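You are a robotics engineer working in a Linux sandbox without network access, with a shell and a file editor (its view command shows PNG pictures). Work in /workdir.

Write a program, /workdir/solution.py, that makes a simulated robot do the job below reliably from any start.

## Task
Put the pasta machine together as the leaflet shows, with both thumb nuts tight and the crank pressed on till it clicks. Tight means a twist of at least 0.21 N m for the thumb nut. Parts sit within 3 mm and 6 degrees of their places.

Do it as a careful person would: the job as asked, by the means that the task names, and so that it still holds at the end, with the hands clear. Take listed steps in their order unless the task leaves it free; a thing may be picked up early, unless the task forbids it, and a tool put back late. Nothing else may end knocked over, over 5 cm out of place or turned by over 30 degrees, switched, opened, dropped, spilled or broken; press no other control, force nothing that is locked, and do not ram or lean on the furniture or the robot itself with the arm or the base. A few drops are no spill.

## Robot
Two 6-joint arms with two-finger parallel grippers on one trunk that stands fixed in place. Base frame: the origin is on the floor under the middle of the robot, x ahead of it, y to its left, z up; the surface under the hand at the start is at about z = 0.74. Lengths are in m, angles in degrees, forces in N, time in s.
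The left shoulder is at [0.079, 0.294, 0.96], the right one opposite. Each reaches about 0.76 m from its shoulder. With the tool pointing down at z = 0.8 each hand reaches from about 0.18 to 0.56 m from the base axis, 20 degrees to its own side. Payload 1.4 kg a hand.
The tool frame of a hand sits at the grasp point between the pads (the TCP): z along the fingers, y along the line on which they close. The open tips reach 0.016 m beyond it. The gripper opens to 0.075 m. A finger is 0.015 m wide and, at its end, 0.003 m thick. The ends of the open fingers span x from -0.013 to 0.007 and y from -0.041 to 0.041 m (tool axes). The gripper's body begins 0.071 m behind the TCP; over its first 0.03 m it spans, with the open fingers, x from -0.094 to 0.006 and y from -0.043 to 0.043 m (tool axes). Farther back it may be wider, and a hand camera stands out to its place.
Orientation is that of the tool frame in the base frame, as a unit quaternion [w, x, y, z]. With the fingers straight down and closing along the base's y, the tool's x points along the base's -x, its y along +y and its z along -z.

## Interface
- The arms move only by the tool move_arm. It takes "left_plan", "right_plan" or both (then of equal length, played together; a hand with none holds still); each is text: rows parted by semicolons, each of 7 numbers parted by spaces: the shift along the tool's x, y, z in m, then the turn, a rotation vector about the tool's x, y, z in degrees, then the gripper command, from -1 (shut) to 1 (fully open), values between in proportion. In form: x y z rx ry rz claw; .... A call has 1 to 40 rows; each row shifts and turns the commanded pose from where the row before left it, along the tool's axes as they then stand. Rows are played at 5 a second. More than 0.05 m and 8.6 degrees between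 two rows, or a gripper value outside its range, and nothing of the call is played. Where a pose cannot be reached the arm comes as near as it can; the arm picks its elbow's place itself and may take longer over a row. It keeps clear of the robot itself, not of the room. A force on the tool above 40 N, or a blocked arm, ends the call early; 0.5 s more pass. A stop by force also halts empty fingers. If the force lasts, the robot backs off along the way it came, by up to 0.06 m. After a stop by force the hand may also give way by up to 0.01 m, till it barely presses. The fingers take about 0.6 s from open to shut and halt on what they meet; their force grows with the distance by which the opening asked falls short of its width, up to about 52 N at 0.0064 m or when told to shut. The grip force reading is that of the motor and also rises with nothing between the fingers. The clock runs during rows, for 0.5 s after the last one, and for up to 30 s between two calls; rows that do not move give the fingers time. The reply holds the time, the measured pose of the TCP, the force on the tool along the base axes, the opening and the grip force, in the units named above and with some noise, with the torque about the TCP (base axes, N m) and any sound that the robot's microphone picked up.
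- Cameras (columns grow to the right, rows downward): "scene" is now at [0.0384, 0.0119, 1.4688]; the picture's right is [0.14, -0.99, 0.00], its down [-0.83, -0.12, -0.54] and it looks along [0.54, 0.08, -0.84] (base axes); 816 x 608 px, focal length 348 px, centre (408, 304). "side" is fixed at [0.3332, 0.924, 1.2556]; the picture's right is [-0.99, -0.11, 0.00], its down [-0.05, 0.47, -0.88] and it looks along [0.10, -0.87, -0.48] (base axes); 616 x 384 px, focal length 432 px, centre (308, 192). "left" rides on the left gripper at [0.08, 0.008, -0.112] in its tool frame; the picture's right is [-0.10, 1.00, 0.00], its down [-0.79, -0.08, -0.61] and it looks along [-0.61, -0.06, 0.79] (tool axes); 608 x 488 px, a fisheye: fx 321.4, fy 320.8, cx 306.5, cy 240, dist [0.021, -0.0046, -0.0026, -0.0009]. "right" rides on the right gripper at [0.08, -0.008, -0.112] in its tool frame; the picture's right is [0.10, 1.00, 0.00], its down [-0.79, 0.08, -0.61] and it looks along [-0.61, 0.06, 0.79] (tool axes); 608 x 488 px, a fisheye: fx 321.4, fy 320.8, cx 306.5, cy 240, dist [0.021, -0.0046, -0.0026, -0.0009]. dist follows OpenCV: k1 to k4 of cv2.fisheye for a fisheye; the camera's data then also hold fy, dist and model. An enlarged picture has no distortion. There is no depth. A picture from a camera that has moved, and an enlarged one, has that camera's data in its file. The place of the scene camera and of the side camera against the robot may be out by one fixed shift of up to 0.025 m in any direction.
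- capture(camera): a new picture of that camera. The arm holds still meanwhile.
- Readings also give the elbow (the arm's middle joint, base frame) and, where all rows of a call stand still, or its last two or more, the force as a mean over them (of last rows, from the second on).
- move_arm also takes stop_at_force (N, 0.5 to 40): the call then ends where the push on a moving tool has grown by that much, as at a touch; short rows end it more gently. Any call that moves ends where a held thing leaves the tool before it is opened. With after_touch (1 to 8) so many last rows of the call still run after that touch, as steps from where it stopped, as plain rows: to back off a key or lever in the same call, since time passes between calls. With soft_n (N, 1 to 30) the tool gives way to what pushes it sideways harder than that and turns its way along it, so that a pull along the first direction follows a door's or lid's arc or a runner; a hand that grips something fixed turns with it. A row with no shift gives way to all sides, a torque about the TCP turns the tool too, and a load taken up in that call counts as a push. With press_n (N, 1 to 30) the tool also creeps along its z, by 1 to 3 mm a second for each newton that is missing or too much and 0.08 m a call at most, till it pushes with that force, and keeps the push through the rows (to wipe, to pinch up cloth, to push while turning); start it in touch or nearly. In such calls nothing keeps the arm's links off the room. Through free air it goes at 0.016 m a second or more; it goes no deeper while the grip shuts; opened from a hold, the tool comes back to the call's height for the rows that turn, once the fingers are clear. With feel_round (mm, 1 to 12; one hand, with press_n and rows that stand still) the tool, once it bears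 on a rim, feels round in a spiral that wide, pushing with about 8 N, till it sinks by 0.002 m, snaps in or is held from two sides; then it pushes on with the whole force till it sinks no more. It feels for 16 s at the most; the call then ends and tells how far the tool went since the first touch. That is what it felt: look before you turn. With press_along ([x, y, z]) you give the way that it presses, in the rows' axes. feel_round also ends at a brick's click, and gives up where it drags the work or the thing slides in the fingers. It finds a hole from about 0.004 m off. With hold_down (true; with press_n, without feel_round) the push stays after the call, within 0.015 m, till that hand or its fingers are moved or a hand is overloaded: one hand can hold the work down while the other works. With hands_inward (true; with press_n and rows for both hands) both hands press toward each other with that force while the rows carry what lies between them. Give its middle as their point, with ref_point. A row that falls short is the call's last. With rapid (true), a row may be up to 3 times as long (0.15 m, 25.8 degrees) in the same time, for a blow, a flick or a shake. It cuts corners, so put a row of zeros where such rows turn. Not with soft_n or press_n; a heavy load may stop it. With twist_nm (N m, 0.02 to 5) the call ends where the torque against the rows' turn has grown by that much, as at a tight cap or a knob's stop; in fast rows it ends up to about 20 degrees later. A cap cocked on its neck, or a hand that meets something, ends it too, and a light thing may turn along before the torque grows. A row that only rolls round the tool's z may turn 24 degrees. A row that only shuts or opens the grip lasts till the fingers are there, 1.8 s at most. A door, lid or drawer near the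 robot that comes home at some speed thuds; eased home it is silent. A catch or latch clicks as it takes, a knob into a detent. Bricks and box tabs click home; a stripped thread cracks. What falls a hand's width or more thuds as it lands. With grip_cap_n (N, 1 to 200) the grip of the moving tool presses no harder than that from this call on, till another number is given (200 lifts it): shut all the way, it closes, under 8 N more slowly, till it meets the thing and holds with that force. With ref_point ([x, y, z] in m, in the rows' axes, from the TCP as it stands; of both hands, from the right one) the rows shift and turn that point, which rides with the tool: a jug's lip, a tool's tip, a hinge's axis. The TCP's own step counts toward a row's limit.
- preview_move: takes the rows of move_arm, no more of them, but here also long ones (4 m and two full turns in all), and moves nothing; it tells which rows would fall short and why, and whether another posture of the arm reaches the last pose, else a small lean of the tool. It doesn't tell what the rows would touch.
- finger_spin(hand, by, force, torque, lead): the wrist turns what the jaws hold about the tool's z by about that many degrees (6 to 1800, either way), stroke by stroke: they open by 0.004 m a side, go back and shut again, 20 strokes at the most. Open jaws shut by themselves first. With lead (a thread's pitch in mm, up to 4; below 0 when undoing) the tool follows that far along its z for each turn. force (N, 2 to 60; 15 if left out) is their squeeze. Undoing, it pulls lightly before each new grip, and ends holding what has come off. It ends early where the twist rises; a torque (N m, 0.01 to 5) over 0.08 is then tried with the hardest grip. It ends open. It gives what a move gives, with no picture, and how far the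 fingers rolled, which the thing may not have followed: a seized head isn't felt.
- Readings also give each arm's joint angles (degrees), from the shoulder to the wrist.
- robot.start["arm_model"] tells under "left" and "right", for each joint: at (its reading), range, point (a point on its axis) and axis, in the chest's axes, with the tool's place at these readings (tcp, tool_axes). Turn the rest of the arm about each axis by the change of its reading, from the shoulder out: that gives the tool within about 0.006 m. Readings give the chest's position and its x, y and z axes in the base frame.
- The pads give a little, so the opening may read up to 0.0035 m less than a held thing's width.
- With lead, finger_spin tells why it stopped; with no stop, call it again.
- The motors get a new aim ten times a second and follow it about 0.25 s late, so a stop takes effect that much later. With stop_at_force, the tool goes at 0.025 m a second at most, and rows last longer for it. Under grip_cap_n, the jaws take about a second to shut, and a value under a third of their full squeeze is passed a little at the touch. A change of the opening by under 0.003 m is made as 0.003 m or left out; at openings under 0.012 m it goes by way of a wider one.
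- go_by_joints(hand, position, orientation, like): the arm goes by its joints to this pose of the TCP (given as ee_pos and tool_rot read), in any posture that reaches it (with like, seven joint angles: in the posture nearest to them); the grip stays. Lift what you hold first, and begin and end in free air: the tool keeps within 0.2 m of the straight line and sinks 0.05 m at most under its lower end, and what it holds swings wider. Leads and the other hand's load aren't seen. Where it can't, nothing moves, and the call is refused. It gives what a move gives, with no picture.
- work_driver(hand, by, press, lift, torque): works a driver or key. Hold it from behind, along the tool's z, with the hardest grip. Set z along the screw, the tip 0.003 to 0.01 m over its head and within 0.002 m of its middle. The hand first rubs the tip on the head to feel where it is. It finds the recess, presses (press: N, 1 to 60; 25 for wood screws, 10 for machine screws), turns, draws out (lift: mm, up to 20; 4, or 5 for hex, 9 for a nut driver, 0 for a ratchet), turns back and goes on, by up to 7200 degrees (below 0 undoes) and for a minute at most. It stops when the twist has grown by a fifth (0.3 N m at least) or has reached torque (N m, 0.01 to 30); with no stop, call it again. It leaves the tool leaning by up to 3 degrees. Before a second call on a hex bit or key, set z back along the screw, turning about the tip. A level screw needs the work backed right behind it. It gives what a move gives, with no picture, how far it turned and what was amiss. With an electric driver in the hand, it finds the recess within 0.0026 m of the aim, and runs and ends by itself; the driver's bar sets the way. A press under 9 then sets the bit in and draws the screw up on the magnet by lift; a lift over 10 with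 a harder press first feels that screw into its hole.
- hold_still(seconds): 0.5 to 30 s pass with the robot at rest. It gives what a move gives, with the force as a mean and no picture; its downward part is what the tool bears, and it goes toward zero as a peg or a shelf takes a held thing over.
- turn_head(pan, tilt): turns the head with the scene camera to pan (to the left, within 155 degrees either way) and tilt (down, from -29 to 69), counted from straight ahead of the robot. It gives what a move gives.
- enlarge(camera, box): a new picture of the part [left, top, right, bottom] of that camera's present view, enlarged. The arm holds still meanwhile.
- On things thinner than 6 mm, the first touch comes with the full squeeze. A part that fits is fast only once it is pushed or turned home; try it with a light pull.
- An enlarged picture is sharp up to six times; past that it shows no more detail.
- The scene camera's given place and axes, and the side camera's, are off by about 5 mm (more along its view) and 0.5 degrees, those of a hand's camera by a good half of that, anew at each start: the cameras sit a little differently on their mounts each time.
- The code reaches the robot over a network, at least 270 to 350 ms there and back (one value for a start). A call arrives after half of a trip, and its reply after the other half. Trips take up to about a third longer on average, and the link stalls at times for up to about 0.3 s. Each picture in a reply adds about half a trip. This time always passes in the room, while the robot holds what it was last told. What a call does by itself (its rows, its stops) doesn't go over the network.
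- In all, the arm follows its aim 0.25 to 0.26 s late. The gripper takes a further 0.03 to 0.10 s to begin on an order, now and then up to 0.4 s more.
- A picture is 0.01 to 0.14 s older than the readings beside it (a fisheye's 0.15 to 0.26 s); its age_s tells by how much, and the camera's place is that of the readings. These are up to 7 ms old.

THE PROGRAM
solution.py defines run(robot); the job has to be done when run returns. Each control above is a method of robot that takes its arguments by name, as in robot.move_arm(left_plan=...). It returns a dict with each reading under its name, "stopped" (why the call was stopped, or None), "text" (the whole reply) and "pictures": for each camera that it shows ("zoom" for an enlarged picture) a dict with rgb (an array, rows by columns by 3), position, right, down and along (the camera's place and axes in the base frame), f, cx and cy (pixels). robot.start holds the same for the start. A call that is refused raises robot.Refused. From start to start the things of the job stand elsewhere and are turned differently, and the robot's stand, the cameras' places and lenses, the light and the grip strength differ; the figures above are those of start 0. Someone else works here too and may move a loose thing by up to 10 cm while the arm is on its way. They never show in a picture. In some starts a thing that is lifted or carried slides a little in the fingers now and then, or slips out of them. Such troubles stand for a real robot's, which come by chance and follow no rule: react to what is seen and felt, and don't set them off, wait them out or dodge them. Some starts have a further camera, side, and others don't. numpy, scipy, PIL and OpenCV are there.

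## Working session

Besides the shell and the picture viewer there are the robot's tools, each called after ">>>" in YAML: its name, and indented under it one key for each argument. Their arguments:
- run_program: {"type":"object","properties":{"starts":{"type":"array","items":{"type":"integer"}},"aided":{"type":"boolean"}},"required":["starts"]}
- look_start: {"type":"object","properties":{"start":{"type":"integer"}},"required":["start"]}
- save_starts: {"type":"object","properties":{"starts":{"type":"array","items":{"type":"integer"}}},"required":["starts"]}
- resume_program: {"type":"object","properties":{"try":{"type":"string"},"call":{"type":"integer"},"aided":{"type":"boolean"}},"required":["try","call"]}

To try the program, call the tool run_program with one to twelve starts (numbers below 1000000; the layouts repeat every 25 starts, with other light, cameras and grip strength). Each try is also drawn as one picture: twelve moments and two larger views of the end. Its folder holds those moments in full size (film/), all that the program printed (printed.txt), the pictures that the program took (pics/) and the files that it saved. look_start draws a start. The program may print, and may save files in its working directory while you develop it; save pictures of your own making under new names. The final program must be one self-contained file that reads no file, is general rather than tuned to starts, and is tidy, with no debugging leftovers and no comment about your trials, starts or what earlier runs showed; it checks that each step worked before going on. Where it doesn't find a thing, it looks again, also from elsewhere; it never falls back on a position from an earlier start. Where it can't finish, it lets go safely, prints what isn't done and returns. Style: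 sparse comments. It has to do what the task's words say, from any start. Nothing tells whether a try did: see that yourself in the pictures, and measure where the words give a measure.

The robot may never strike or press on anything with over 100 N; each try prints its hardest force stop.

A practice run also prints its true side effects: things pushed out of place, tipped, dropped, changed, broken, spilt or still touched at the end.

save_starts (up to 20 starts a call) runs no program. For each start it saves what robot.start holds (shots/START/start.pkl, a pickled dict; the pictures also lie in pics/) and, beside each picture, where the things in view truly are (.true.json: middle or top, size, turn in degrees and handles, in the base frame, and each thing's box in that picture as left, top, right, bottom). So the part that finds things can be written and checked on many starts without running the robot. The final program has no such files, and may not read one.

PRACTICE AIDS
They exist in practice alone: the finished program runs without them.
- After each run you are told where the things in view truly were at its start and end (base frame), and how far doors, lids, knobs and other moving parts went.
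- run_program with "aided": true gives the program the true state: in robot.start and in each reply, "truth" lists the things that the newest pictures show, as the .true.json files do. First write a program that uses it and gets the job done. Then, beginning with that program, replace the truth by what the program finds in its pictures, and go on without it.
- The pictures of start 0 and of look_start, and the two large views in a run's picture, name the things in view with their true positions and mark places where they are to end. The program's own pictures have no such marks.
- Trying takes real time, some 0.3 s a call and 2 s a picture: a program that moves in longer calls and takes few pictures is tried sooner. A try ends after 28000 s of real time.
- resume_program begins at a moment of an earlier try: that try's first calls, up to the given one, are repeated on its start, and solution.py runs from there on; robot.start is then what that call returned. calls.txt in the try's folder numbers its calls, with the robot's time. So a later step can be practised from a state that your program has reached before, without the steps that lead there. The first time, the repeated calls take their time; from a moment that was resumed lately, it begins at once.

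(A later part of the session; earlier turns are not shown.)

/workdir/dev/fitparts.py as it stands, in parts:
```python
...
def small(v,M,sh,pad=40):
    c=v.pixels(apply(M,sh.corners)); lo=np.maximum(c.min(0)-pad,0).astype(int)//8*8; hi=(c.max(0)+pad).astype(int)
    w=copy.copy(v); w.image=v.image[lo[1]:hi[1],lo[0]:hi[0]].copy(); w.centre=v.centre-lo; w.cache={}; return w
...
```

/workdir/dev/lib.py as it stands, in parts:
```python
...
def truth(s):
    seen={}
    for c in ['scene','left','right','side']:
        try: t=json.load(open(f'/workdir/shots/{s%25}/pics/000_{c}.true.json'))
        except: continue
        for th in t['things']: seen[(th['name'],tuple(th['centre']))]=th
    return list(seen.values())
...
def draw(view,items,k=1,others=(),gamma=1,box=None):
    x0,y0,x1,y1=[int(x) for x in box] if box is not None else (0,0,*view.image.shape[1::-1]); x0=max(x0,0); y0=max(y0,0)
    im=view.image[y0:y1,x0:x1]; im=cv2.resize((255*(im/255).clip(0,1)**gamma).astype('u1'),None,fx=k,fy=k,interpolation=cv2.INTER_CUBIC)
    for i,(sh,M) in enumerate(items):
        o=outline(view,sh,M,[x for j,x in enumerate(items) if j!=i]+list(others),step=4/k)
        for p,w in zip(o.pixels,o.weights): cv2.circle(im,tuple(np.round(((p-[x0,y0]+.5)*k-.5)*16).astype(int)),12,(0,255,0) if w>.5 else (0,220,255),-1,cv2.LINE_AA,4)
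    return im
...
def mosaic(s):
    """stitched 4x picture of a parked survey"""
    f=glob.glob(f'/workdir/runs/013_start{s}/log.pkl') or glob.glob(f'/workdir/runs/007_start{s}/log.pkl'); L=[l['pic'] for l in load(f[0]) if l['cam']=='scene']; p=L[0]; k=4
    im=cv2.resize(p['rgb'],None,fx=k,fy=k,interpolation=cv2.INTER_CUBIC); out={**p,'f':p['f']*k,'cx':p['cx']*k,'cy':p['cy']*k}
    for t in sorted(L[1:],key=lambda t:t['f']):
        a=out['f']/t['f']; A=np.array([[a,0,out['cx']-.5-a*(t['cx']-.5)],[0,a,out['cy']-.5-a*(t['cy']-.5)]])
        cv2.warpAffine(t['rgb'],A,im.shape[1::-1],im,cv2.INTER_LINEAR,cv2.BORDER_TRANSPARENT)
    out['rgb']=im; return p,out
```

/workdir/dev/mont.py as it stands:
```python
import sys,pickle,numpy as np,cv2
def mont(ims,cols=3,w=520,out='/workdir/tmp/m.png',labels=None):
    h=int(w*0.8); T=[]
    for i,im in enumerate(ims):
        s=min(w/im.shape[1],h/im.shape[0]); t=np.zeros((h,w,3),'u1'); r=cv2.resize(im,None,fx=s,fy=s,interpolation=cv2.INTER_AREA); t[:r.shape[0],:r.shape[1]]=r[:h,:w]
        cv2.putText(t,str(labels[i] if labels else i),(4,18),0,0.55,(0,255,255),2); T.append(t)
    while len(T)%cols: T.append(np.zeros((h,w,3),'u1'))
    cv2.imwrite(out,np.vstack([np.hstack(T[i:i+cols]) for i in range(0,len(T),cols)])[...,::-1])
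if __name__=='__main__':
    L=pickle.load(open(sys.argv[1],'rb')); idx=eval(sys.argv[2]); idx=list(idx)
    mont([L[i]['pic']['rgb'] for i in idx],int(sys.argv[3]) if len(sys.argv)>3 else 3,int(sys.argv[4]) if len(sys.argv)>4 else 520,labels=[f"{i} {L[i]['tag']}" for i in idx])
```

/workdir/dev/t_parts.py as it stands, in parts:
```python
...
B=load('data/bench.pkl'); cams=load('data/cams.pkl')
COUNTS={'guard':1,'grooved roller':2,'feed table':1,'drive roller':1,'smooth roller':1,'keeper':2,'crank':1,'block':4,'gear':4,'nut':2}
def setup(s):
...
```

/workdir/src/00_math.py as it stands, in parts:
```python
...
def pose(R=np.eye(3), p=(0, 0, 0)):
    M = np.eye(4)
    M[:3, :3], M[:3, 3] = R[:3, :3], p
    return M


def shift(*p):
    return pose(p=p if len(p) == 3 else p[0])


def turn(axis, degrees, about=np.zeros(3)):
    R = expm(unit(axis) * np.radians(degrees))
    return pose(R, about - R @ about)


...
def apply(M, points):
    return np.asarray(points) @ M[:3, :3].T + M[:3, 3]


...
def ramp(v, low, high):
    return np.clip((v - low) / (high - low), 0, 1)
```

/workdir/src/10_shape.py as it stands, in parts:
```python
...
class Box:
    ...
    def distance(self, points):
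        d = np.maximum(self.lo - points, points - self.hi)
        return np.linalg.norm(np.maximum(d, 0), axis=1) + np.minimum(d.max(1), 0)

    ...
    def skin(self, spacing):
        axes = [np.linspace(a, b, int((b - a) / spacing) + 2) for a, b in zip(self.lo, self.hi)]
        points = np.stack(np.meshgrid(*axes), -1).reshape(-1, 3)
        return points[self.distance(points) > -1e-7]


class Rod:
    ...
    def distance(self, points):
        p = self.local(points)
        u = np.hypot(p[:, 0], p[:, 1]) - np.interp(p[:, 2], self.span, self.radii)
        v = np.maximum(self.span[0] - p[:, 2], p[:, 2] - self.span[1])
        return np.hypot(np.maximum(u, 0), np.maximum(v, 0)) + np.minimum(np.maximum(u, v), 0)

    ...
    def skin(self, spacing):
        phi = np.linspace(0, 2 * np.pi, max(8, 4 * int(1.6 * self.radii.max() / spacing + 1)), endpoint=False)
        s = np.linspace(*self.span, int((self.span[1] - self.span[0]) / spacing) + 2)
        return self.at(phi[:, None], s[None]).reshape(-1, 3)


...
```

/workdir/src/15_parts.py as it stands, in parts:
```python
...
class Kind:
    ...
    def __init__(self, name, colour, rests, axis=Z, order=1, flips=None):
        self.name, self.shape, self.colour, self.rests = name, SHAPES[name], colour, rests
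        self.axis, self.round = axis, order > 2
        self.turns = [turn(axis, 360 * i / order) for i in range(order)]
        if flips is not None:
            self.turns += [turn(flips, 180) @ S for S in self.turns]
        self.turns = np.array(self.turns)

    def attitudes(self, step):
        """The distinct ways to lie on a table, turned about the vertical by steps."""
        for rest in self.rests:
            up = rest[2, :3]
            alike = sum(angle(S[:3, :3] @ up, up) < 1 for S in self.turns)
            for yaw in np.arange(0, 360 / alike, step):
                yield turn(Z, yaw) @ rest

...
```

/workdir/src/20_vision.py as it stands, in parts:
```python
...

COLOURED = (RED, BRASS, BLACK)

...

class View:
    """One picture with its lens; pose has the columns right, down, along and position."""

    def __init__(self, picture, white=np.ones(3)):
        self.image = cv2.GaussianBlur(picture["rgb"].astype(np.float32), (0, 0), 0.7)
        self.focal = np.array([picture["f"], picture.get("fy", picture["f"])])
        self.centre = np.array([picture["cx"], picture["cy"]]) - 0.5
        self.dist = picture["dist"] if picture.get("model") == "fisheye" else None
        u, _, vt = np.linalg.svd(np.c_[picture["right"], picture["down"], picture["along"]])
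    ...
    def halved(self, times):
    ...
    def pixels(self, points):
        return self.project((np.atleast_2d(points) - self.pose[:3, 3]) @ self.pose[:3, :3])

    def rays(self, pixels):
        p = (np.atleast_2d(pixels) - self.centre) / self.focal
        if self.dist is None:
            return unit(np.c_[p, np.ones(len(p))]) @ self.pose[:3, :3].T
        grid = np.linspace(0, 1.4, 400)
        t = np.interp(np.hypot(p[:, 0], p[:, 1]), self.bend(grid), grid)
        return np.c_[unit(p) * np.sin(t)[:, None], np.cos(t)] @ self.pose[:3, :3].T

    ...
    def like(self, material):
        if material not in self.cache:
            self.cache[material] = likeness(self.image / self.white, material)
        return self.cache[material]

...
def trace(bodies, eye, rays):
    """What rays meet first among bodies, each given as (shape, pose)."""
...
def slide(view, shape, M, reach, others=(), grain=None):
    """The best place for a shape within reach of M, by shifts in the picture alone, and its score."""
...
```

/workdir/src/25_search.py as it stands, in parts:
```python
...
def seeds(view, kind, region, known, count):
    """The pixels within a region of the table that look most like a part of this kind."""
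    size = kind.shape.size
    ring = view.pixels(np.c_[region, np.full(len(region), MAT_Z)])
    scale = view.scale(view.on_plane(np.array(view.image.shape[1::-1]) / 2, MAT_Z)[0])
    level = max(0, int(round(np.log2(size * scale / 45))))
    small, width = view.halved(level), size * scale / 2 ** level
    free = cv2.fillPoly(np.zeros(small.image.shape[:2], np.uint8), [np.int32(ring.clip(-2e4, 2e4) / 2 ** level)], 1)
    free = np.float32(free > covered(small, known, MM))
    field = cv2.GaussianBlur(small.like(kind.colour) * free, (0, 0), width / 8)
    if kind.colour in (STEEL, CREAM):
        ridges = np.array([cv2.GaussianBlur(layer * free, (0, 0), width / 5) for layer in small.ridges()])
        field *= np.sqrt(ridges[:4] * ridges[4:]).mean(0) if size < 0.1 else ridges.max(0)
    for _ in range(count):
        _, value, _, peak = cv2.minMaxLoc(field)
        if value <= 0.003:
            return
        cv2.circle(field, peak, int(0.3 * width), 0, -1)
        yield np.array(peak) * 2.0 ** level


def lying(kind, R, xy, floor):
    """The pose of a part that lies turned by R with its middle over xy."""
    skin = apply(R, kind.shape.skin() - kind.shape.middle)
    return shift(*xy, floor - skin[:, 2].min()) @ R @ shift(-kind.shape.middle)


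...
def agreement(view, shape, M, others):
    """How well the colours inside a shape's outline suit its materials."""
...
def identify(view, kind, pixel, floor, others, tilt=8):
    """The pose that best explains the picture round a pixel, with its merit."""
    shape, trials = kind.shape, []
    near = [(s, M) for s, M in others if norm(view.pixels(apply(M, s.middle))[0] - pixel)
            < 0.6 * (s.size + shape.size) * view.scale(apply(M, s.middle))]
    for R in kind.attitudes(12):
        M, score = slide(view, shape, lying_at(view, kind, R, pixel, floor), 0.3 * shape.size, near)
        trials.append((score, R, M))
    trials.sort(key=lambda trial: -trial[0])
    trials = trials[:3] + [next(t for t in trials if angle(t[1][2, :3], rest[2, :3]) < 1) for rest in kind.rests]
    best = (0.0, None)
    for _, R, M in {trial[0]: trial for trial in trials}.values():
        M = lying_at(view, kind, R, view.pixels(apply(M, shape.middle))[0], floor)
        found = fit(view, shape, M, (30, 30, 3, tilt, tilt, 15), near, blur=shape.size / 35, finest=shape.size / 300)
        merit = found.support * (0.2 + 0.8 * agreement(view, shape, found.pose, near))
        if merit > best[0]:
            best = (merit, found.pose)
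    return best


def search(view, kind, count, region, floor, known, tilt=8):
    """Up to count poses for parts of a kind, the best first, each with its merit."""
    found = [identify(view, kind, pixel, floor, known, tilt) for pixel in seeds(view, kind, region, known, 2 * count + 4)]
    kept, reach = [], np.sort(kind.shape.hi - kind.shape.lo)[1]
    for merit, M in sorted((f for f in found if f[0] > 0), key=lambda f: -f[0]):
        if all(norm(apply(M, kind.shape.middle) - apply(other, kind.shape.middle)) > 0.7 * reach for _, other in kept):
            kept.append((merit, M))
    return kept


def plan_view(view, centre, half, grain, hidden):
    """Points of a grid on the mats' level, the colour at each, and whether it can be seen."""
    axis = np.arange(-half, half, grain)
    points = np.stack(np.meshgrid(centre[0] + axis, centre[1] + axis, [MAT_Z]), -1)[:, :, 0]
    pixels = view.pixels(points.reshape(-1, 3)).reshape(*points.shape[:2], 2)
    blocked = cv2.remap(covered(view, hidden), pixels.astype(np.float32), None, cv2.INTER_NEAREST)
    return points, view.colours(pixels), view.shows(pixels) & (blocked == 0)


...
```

```bash
cd /workdir; python3 - <<'E'
import cv2,sys; sys.path.insert(0,'dev')
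from mont import mont
import numpy as np
ims=[cv2.resize(cv2.imread(f'tmp/parts{s}.png'),(1000,560),interpolation=cv2.INTER_AREA) for s in (12,14,15,18,19,24)]
cv2.imwrite('tmp/m.png',np.vstack([np.hstack(ims[i:i+2]) for i in(0,2,4)]))
E
```

```text
(no output)
```

View /workdir/tmp/m.png

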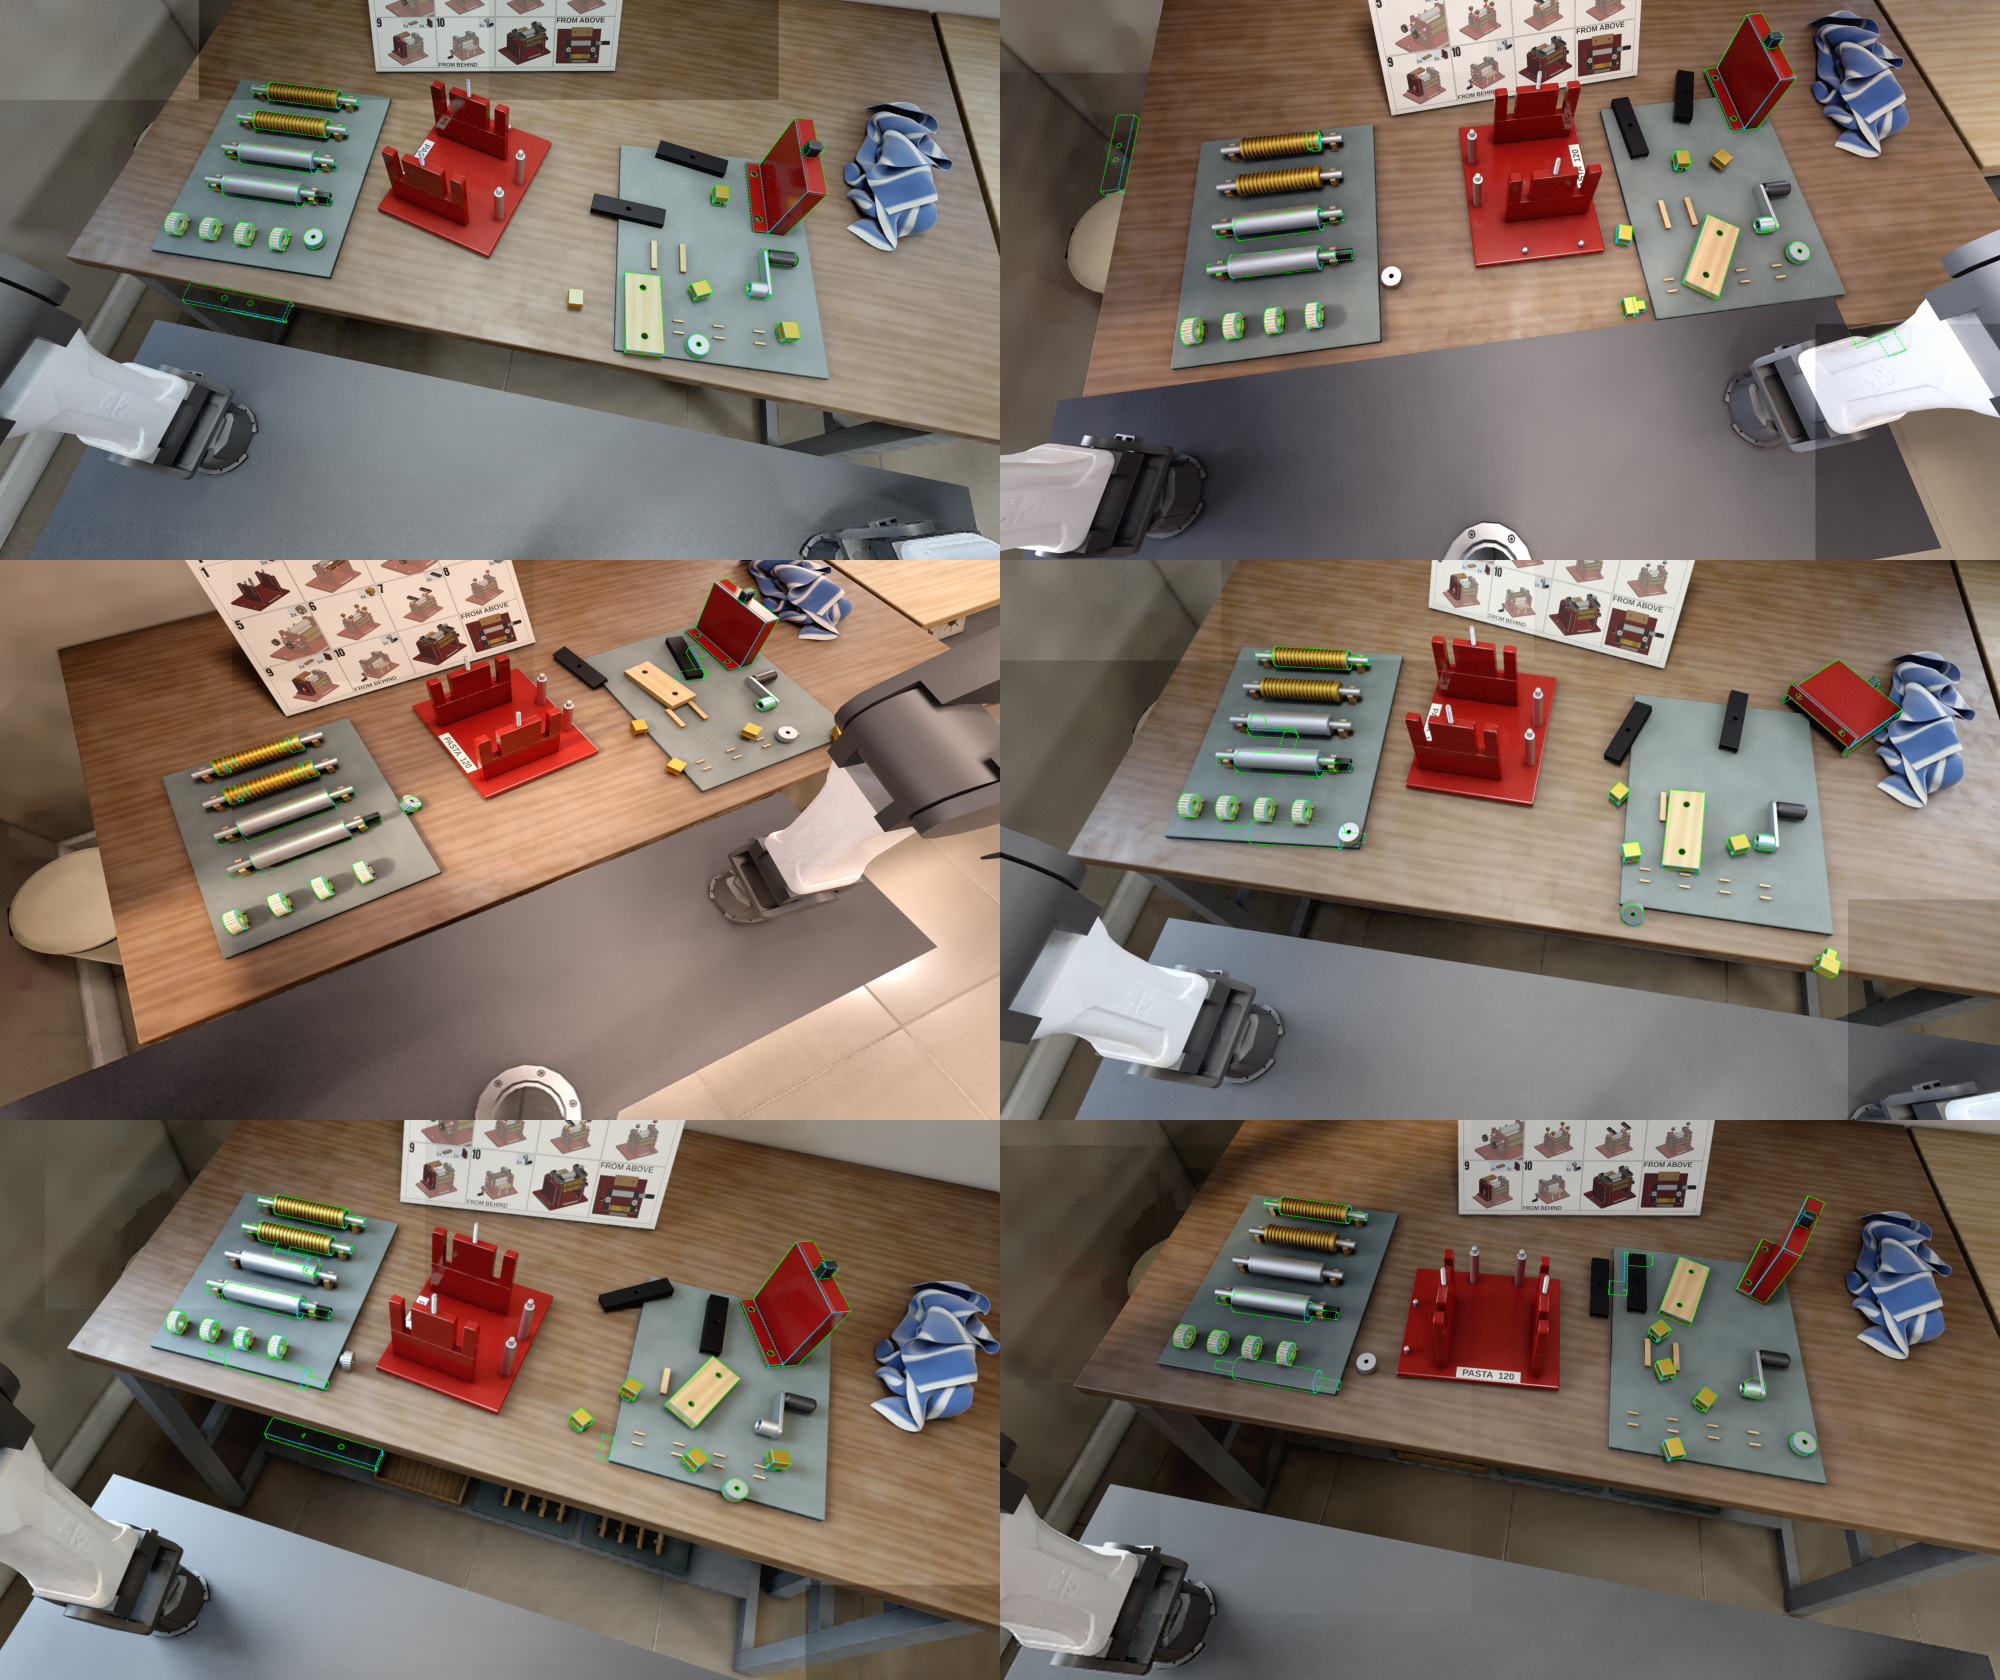

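```bash
cd /workdir; python3 - <<'E'
s=open('/workdir/dev/lib.py').read()
s=s.replace("        cv2.warpAffine(t['rgb'],A","""        old=cv2.warpAffine(base,A,t['rgb'].shape[1::-1],flags=cv2.WARP_INVERSE_MAP|cv2.INTER_LINEAR,borderMode=cv2.BORDER_REPLICATE)[::4,::4]+1.; gain=np.median((old/(t['rgb'][::4,::4]+1.)).reshape(-1,3),0)
        cv2.warpAffine((t['rgb']*gain).clip(0,255).astype('u1'),A""").replace("    for t in sorted(L[1:]","    base=im.copy()\n    for t in sorted(L[1:]")
open('/workdir/dev/lib.py','w').write(s)
E
cat > /tmp/a.py <<'E'
import sys; sys.path.insert(0,'/workdir/dev')
from t_parts import *
rows=[]
for s in (12,14,15,18,24):
    v=setup(s)[0].halved(2); c=np.log(v.image/v.white+.05); r,b=c[...,0]-c[...,1],c[...,2]-c[...,1]
    J=lambda x:cv2.applyColorMap((x*255).clip(0,255).astype('u1'),cv2.COLORMAP_JET)
    rows.append(np.hstack([cv2.resize(x,(640,330)) for x in(v.image[...,::-1].astype('u1'),J(.5+(r+b)*1.5),J(.5+(r-b)*.8-.3))]))
cv2.imwrite('tmp/m.png',np.vstack(rows))
E
python3 /tmp/a.py
```

```text
(no output)
```

View /workdir/tmp/m.png

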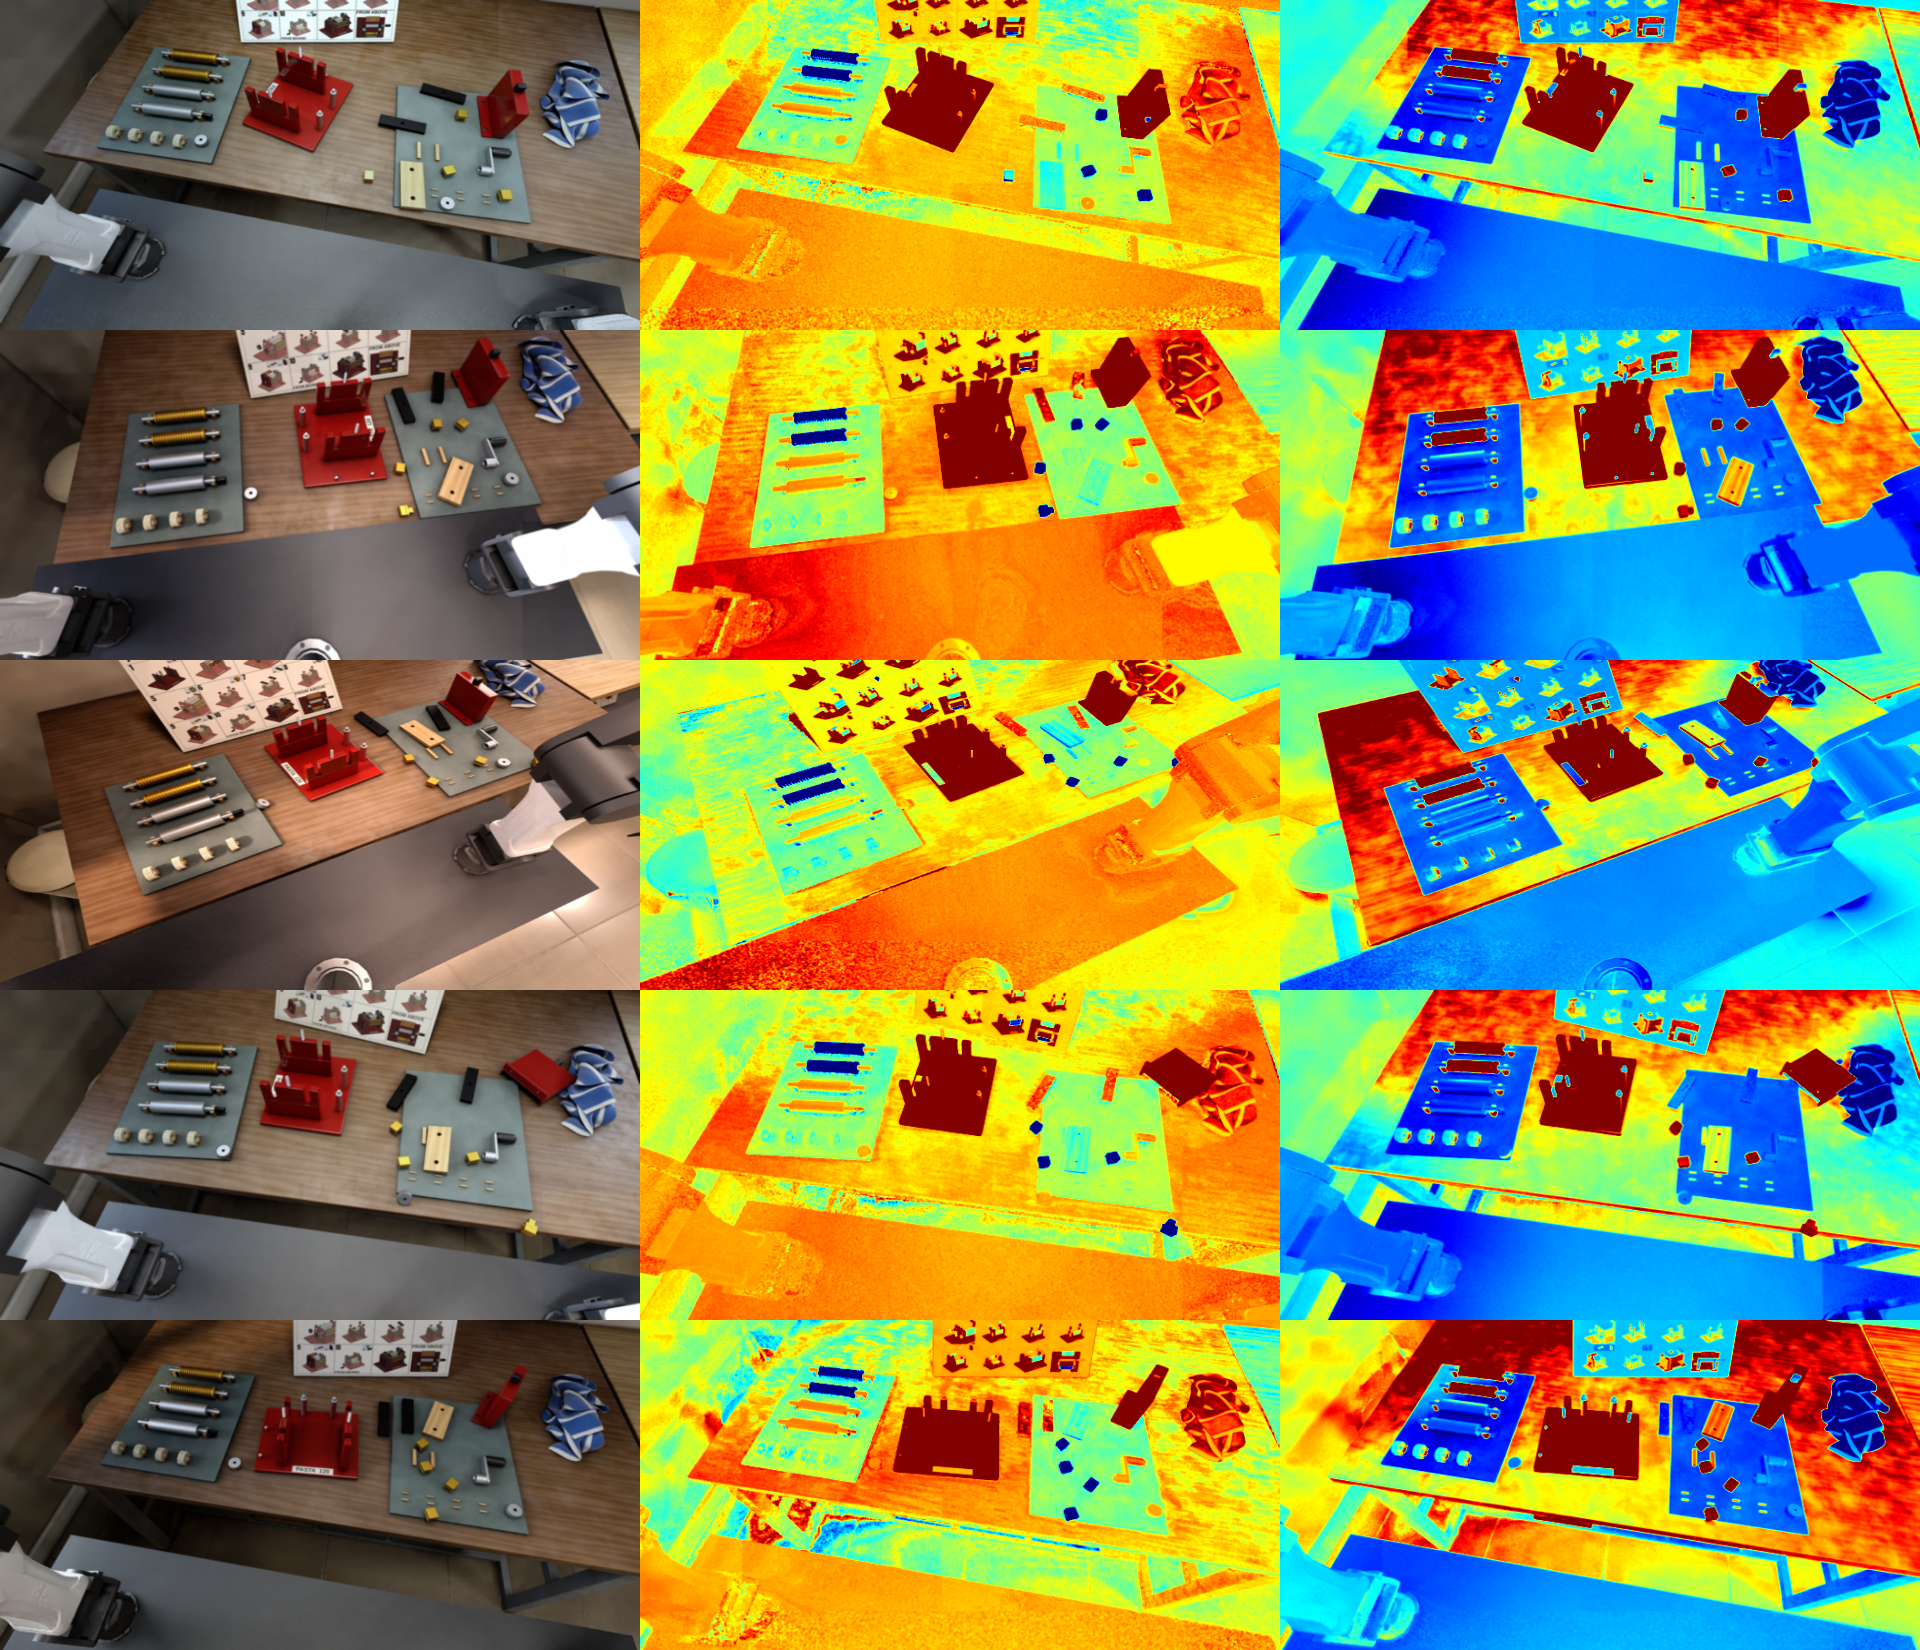

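```bash
cd /workdir; python3 - <<'E'
s=open('/workdir/src/20_vision.py').read()
a=s.index('COLOURED = '); b=s.index('class View')
s=s[:a]+'''COLOURED = (RED, BRASS, BLACK, STEEL)


def likeness(colours, material):
    """How well colours, taken relative to that of the mats, suit a material."""
    red, green, blue = np.moveaxis(np.log(colours + 0.05), -1, 0)
    pink, warm = red + blue - 2 * green, red - blue
    if material == RED:
        return ramp(pink, 0.3, 0.6) * ramp(warm, 0.1, 0.4)
    if material == BRASS:
        return ramp(-pink, 0.05, 0.3) * ramp(warm, 0.15, 0.4)
    if material == BLACK:
        return ramp(-green, 0.4, 0.9) * ramp(-warm, -0.6, -0.3)
    if material == WOOD:
        return ramp(green, 0.15, 0.45) * ramp(warm, 0.15, 0.35) * ramp(-np.abs(pink + 0.08), -0.3, -0.15)
    if material == CREAM:
        return ramp(-np.abs(warm - 0.27), -0.25, -0.13) * ramp(-np.abs(pink + 0.02), -0.16, -0.08)
    if material == MAT:
        return ramp(green - red, -0.16, -0.06) * ramp(-np.abs(blue - green), -0.25, -0.12) * ramp(-np.abs(green), -0.8, -0.4)
    if material == WHITE:
        return ramp(green, 0.15, 0.45) * ramp(-np.abs(warm - 0.1), -0.45, -0.25)
    return ramp(-np.abs(pink - 0.22), -0.2, -0.12) * ramp(-np.abs(warm - 0.03), -0.35, -0.2)


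'''+s[b:]
open('/workdir/src/20_vision.py','w').write(s)
s=open('/workdir/src/25_search.py').read()
a=s.index('    field = cv2.GaussianBlur(small.like'); b=s.index('def lying(')
s=s[:a]+'''    like, girth = small.like(kind.colour), kind.girth * width / size
    field = (cv2.GaussianBlur(like * free, (0, 0), girth / 3) - 0.9 * cv2.GaussianBlur(like, (0, 0), girth)) * free
    for _ in range(count):
        _, value, _, peak = cv2.minMaxLoc(field)
        if value < 0.03:
            return
        cv2.circle(field, peak, int(girth) + 1, 0, -1)
        yield np.array(peak) * 2.0 ** level


'''+s[b:]
s=s.replace("floor - skin[:, 2].min())","floor + kind.lift - skin[:, 2].min())")
s=s.replace("for R in kind.attitudes(12):","for R in kind.attitudes(6 if shape.size > 4 * kind.girth else 12):").replace("0.3 * shape.size, near)","0.35 * shape.size, near)")
a=s.index('def search('); b=s.index('def plan_view')
s=s[:a]+'''def search(view, kind, count, region, floor, known, tilt=8):
    """Poses for parts of a kind, the best first, each with its merit."""
    found, kept = [], []
    for pixel in seeds(view, kind, region, known, 3 * count + 7):
        sure = [(kind.shape, M) for merit, M in kept if merit > 0.45]
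        if len(sure) >= count:
            break
        if trace(sure, view.pose[:3, 3], view.rays(pixel))[3][0] >= 0:
            continue
        found.append(identify(view, kind, pixel, floor, known, tilt))
        kept = []
        for merit, M in sorted((f for f in found if f[0] > 0), key=lambda f: -f[0]):
            if all(kind.shape.distance(apply(inv(other) @ M, kind.shape.skin())).min() > -3 * MM for _, other in kept):
                kept.append((merit, M))
    return kept


'''+s[b:]
open('/workdir/src/25_search.py','w').write(s)
s=open('/workdir/src/15_parts.py').read()
s=s.replace('''        self.axis, self.round = axis, order > 2
''','''        self.axis, self.round = axis, order > 2
        self.girth = np.sort(self.shape.hi - self.shape.lo)[1 if name != "crank" else 0]
        self.lift = 4.8 * MM * ("roller" in name)
''')
open('/workdir/src/15_parts.py','w').write(s)
E
python3 dev/t_parts.py "[12,13,14,15,16,17,18,19,20,21,22,24]" | cut -c1-220
```

```text
12 gu:44|-- gr:44,44|44 fe:84|-- dr:16|14 sm:37|31 ke:86,79|-- cr:20|20 bl:79,79,77,30|26 ge:58,57,56,51|-- nu:42,37|17  22s [('drive', 9000), ('smoot', 61), ('groov', 59), ('block', 166)]
13 gu:44|-- gr:33,33|33 fe:85|-- dr:13|12 sm:19|19 ke:75,63|-- cr:30|30 bl:72,69,67,32|24 ge:53,52,52,47|11 nu:54,37|23  22s [('drive', 9000), ('smoot', 9000), ('groov', 60), ('block', 80)]
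14 gu:51|-- gr:39,39|39 fe:91|-- dr:48|09 sm:52|17 ke:83,43|43 cr:32|32 bl:76,75,74,60|-- ge:68,62,54,49|21 nu:64,41|29  19s [('smoot', 63), ('groov', 62)]
15 gu:40|-- gr:11,10|10 fe:81|-- dr:18|16 sm:33|27 ke:82,44|44 cr:17|14 bl:73,71,69,32|32 ge:52,45,45,32|30 nu:30,25|22  26s [('drive', 9000), ('smoot', 64), ('groov', 9000), ('groov', 9000), ('gear', 52), ('block', 127)
16 gu:47|-- gr:41,41|41 fe:76|-- dr:44|14 sm:44|30 ke:72,71|-- cr:22|22 bl:79,76,74,28|28 ge:57,56,55,50|-- nu:32,31|22  22s [('smoot', 64), ('groov', 63), ('block', 144)]
17 gu:47|-- gr:47,45|04 fe:69|-- dr:16|16 sm:38|38 ke:83,66|-- cr:26|24 bl:74,74,70,58|-- ge:56,55,54,53|-- nu:31,26|23  15s [('drive', 9000)]
18 gu:38|-- gr:37,37|37 fe:89|-- dr:43|43 sm:45|14 ke:75,69|-- cr:23|22 bl:73,71,70,70|-- ge:59,57,57,52|13 nu:34,24|20  16s [('smoot', 64), ('groov', 62)]
19 gu:52|-- gr:40,40|40 fe:84|-- dr:17|16 sm:24|17 ke:70,54|-- cr:33|33 bl:70,68,64,63|-- ge:39,35,34,32|30 nu:51,45|40  18s [('drive', 9000), ('smoot', 274), ('groov', 60), ('gear', 129), ('gear', 147), ('gear', 179), (
20 gu:52|-- gr:49,49|04 fe:83|-- dr:16|14 sm:36|36 ke:78,61|-- cr:23|22 bl:79,70,64,51|30 ge:50,48,48,44|41 nu:42,33|31  16s [('drive', 9000), ('groov', 61)]
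21 gu:34|-- gr:41,40|40 fe:67|-- dr:16|16 sm:15|15 ke:85,79|-- cr:21|21 bl:67,63,61,54|-- ge:67,60,54,52|-- nu:39,30|28  15s [('drive', 9000), ('smoot', 9000), ('groov', 59)]
22 gu:36|05 gr:38,38|38 fe:70|-- dr:34|10 sm:22|22 ke:77,61|-- cr:25|25 bl:72,70,62,62|-- ge:65,64,63,56|-- nu:41,36|26  17s [('groov', 61)]
24 gu:39|10 gr:31,31|31 fe:89|-- dr:52|14 sm:16|06 ke:63,62|17 cr:34|34 bl:72,69,65,59|-- ge:55,54,51,41|29 nu:41,36|22  16s [('smoot', 9000), ('groov', 59)]
```

```bash
cd /workdir; python3 - <<'E'
s=open('/workdir/src/25_search.py').read()
s=s.replace("if all(kind.shape.distance(apply(inv(other) @ M, kind.shape.skin())).min() > -3 * MM for _, other in kept):","if all(np.mean(kind.shape.distance(apply(inv(other) @ M, kind.shape.skin())) < MM) < 0.15 for _, other in kept):")
open('/workdir/src/25_search.py','w').write(s)
E
cat > /tmp/a.py <<'E'
import sys; sys.path.insert(0,'/workdir/dev')
from t_parts import *
rows=[]
for s in (12,13,15,21):
    v,reg,floor,known,mats=setup(s); t=[t for t in truth(s) if 'drive' in t['name']][0]; M=pose(turn(Z,t['yaw']-90),t['centre'])@shift(-.0065,0,0); k=KINDS['drive roller']
    f=fit(v,k.shape,M,(30,30,3,8,8,15),known,blur=k.shape.size/35,finest=k.shape.size/300); print(s,f.support,agreement(v,k.shape,f.pose,known),slide(v,k.shape,M,.02,known)[1])
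    c=v.pixels(M[:3,3])[0]; S=list(seeds(v,k,reg,known,10)); print(np.round(np.array(S)-c).tolist())
    m,M2=identify(v,k,c,floor,known); print(m)
    box=[c[0]-260,c[1]-190,c[0]+260,c[1]+110]; im=draw(v,[(k.shape,f.pose)],1.2,box=box,gamma=.75); im2=draw(v,[(k.shape,M2)],1.2,box=box,gamma=.75)
    w=copy.copy(v); w.image=np.repeat(v.like(STEEL)[...,None]*255,3,2); rows.append(np.hstack([im,im2,draw(w,[],1.2,box=box)]))
cv2.imwrite('tmp/m.png',np.vstack([r[:355,:1860] for r in rows])[...,::-1])
E
python3 /tmp/a.py
```

```text
12 0.19324388439376303 0.598900556564331 0.5410587307633612
[[1223.0, 451.0], [967.0, 51.0], [1255.0, -69.0], [1079.0, 75.0], [135.0, 139.0], [1159.0, -101.0], [-81.0, -13.0], [1423.0, 651.0], [103.0, -93.0], [-41.0, -109.0]]
0.13762977339470756
13 0.23743729761829907 0.7600099444389343 0.5001388492724873
[[1167.0, -239.0], [207.0, 185.0], [935.0, -303.0], [943.0, -239.0], [1319.0, 9.0], [1351.0, -79.0], [87.0, -111.0], [1175.0, -303.0], [-73.0, -103.0], [1655.0, -159.0]]
0.19318471006748542
15 0.19870571813124827 0.6821790337562561 0.6004784644072045
[[773.0, -581.0], [293.0, -133.0], [1045.0, -613.0], [1021.0, -677.0], [-147.0, -61.0], [-107.0, 51.0], [-75.0, -93.0], [725.0, -629.0], [-43.0, 19.0], [1253.0, -565.0]]
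0.1699694157007739
21 0.23581530308712673 0.6108693480491638 0.6027592401520812
[[1158.0, -389.0], [966.0, -469.0], [1126.0, -445.0], [-98.0, 27.0], [1014.0, -421.0], [-106.0, -85.0], [86.0, -21.0], [70.0, -125.0], [1414.0, -237.0], [-34.0, 11.0]]
0.16254062178251144
```

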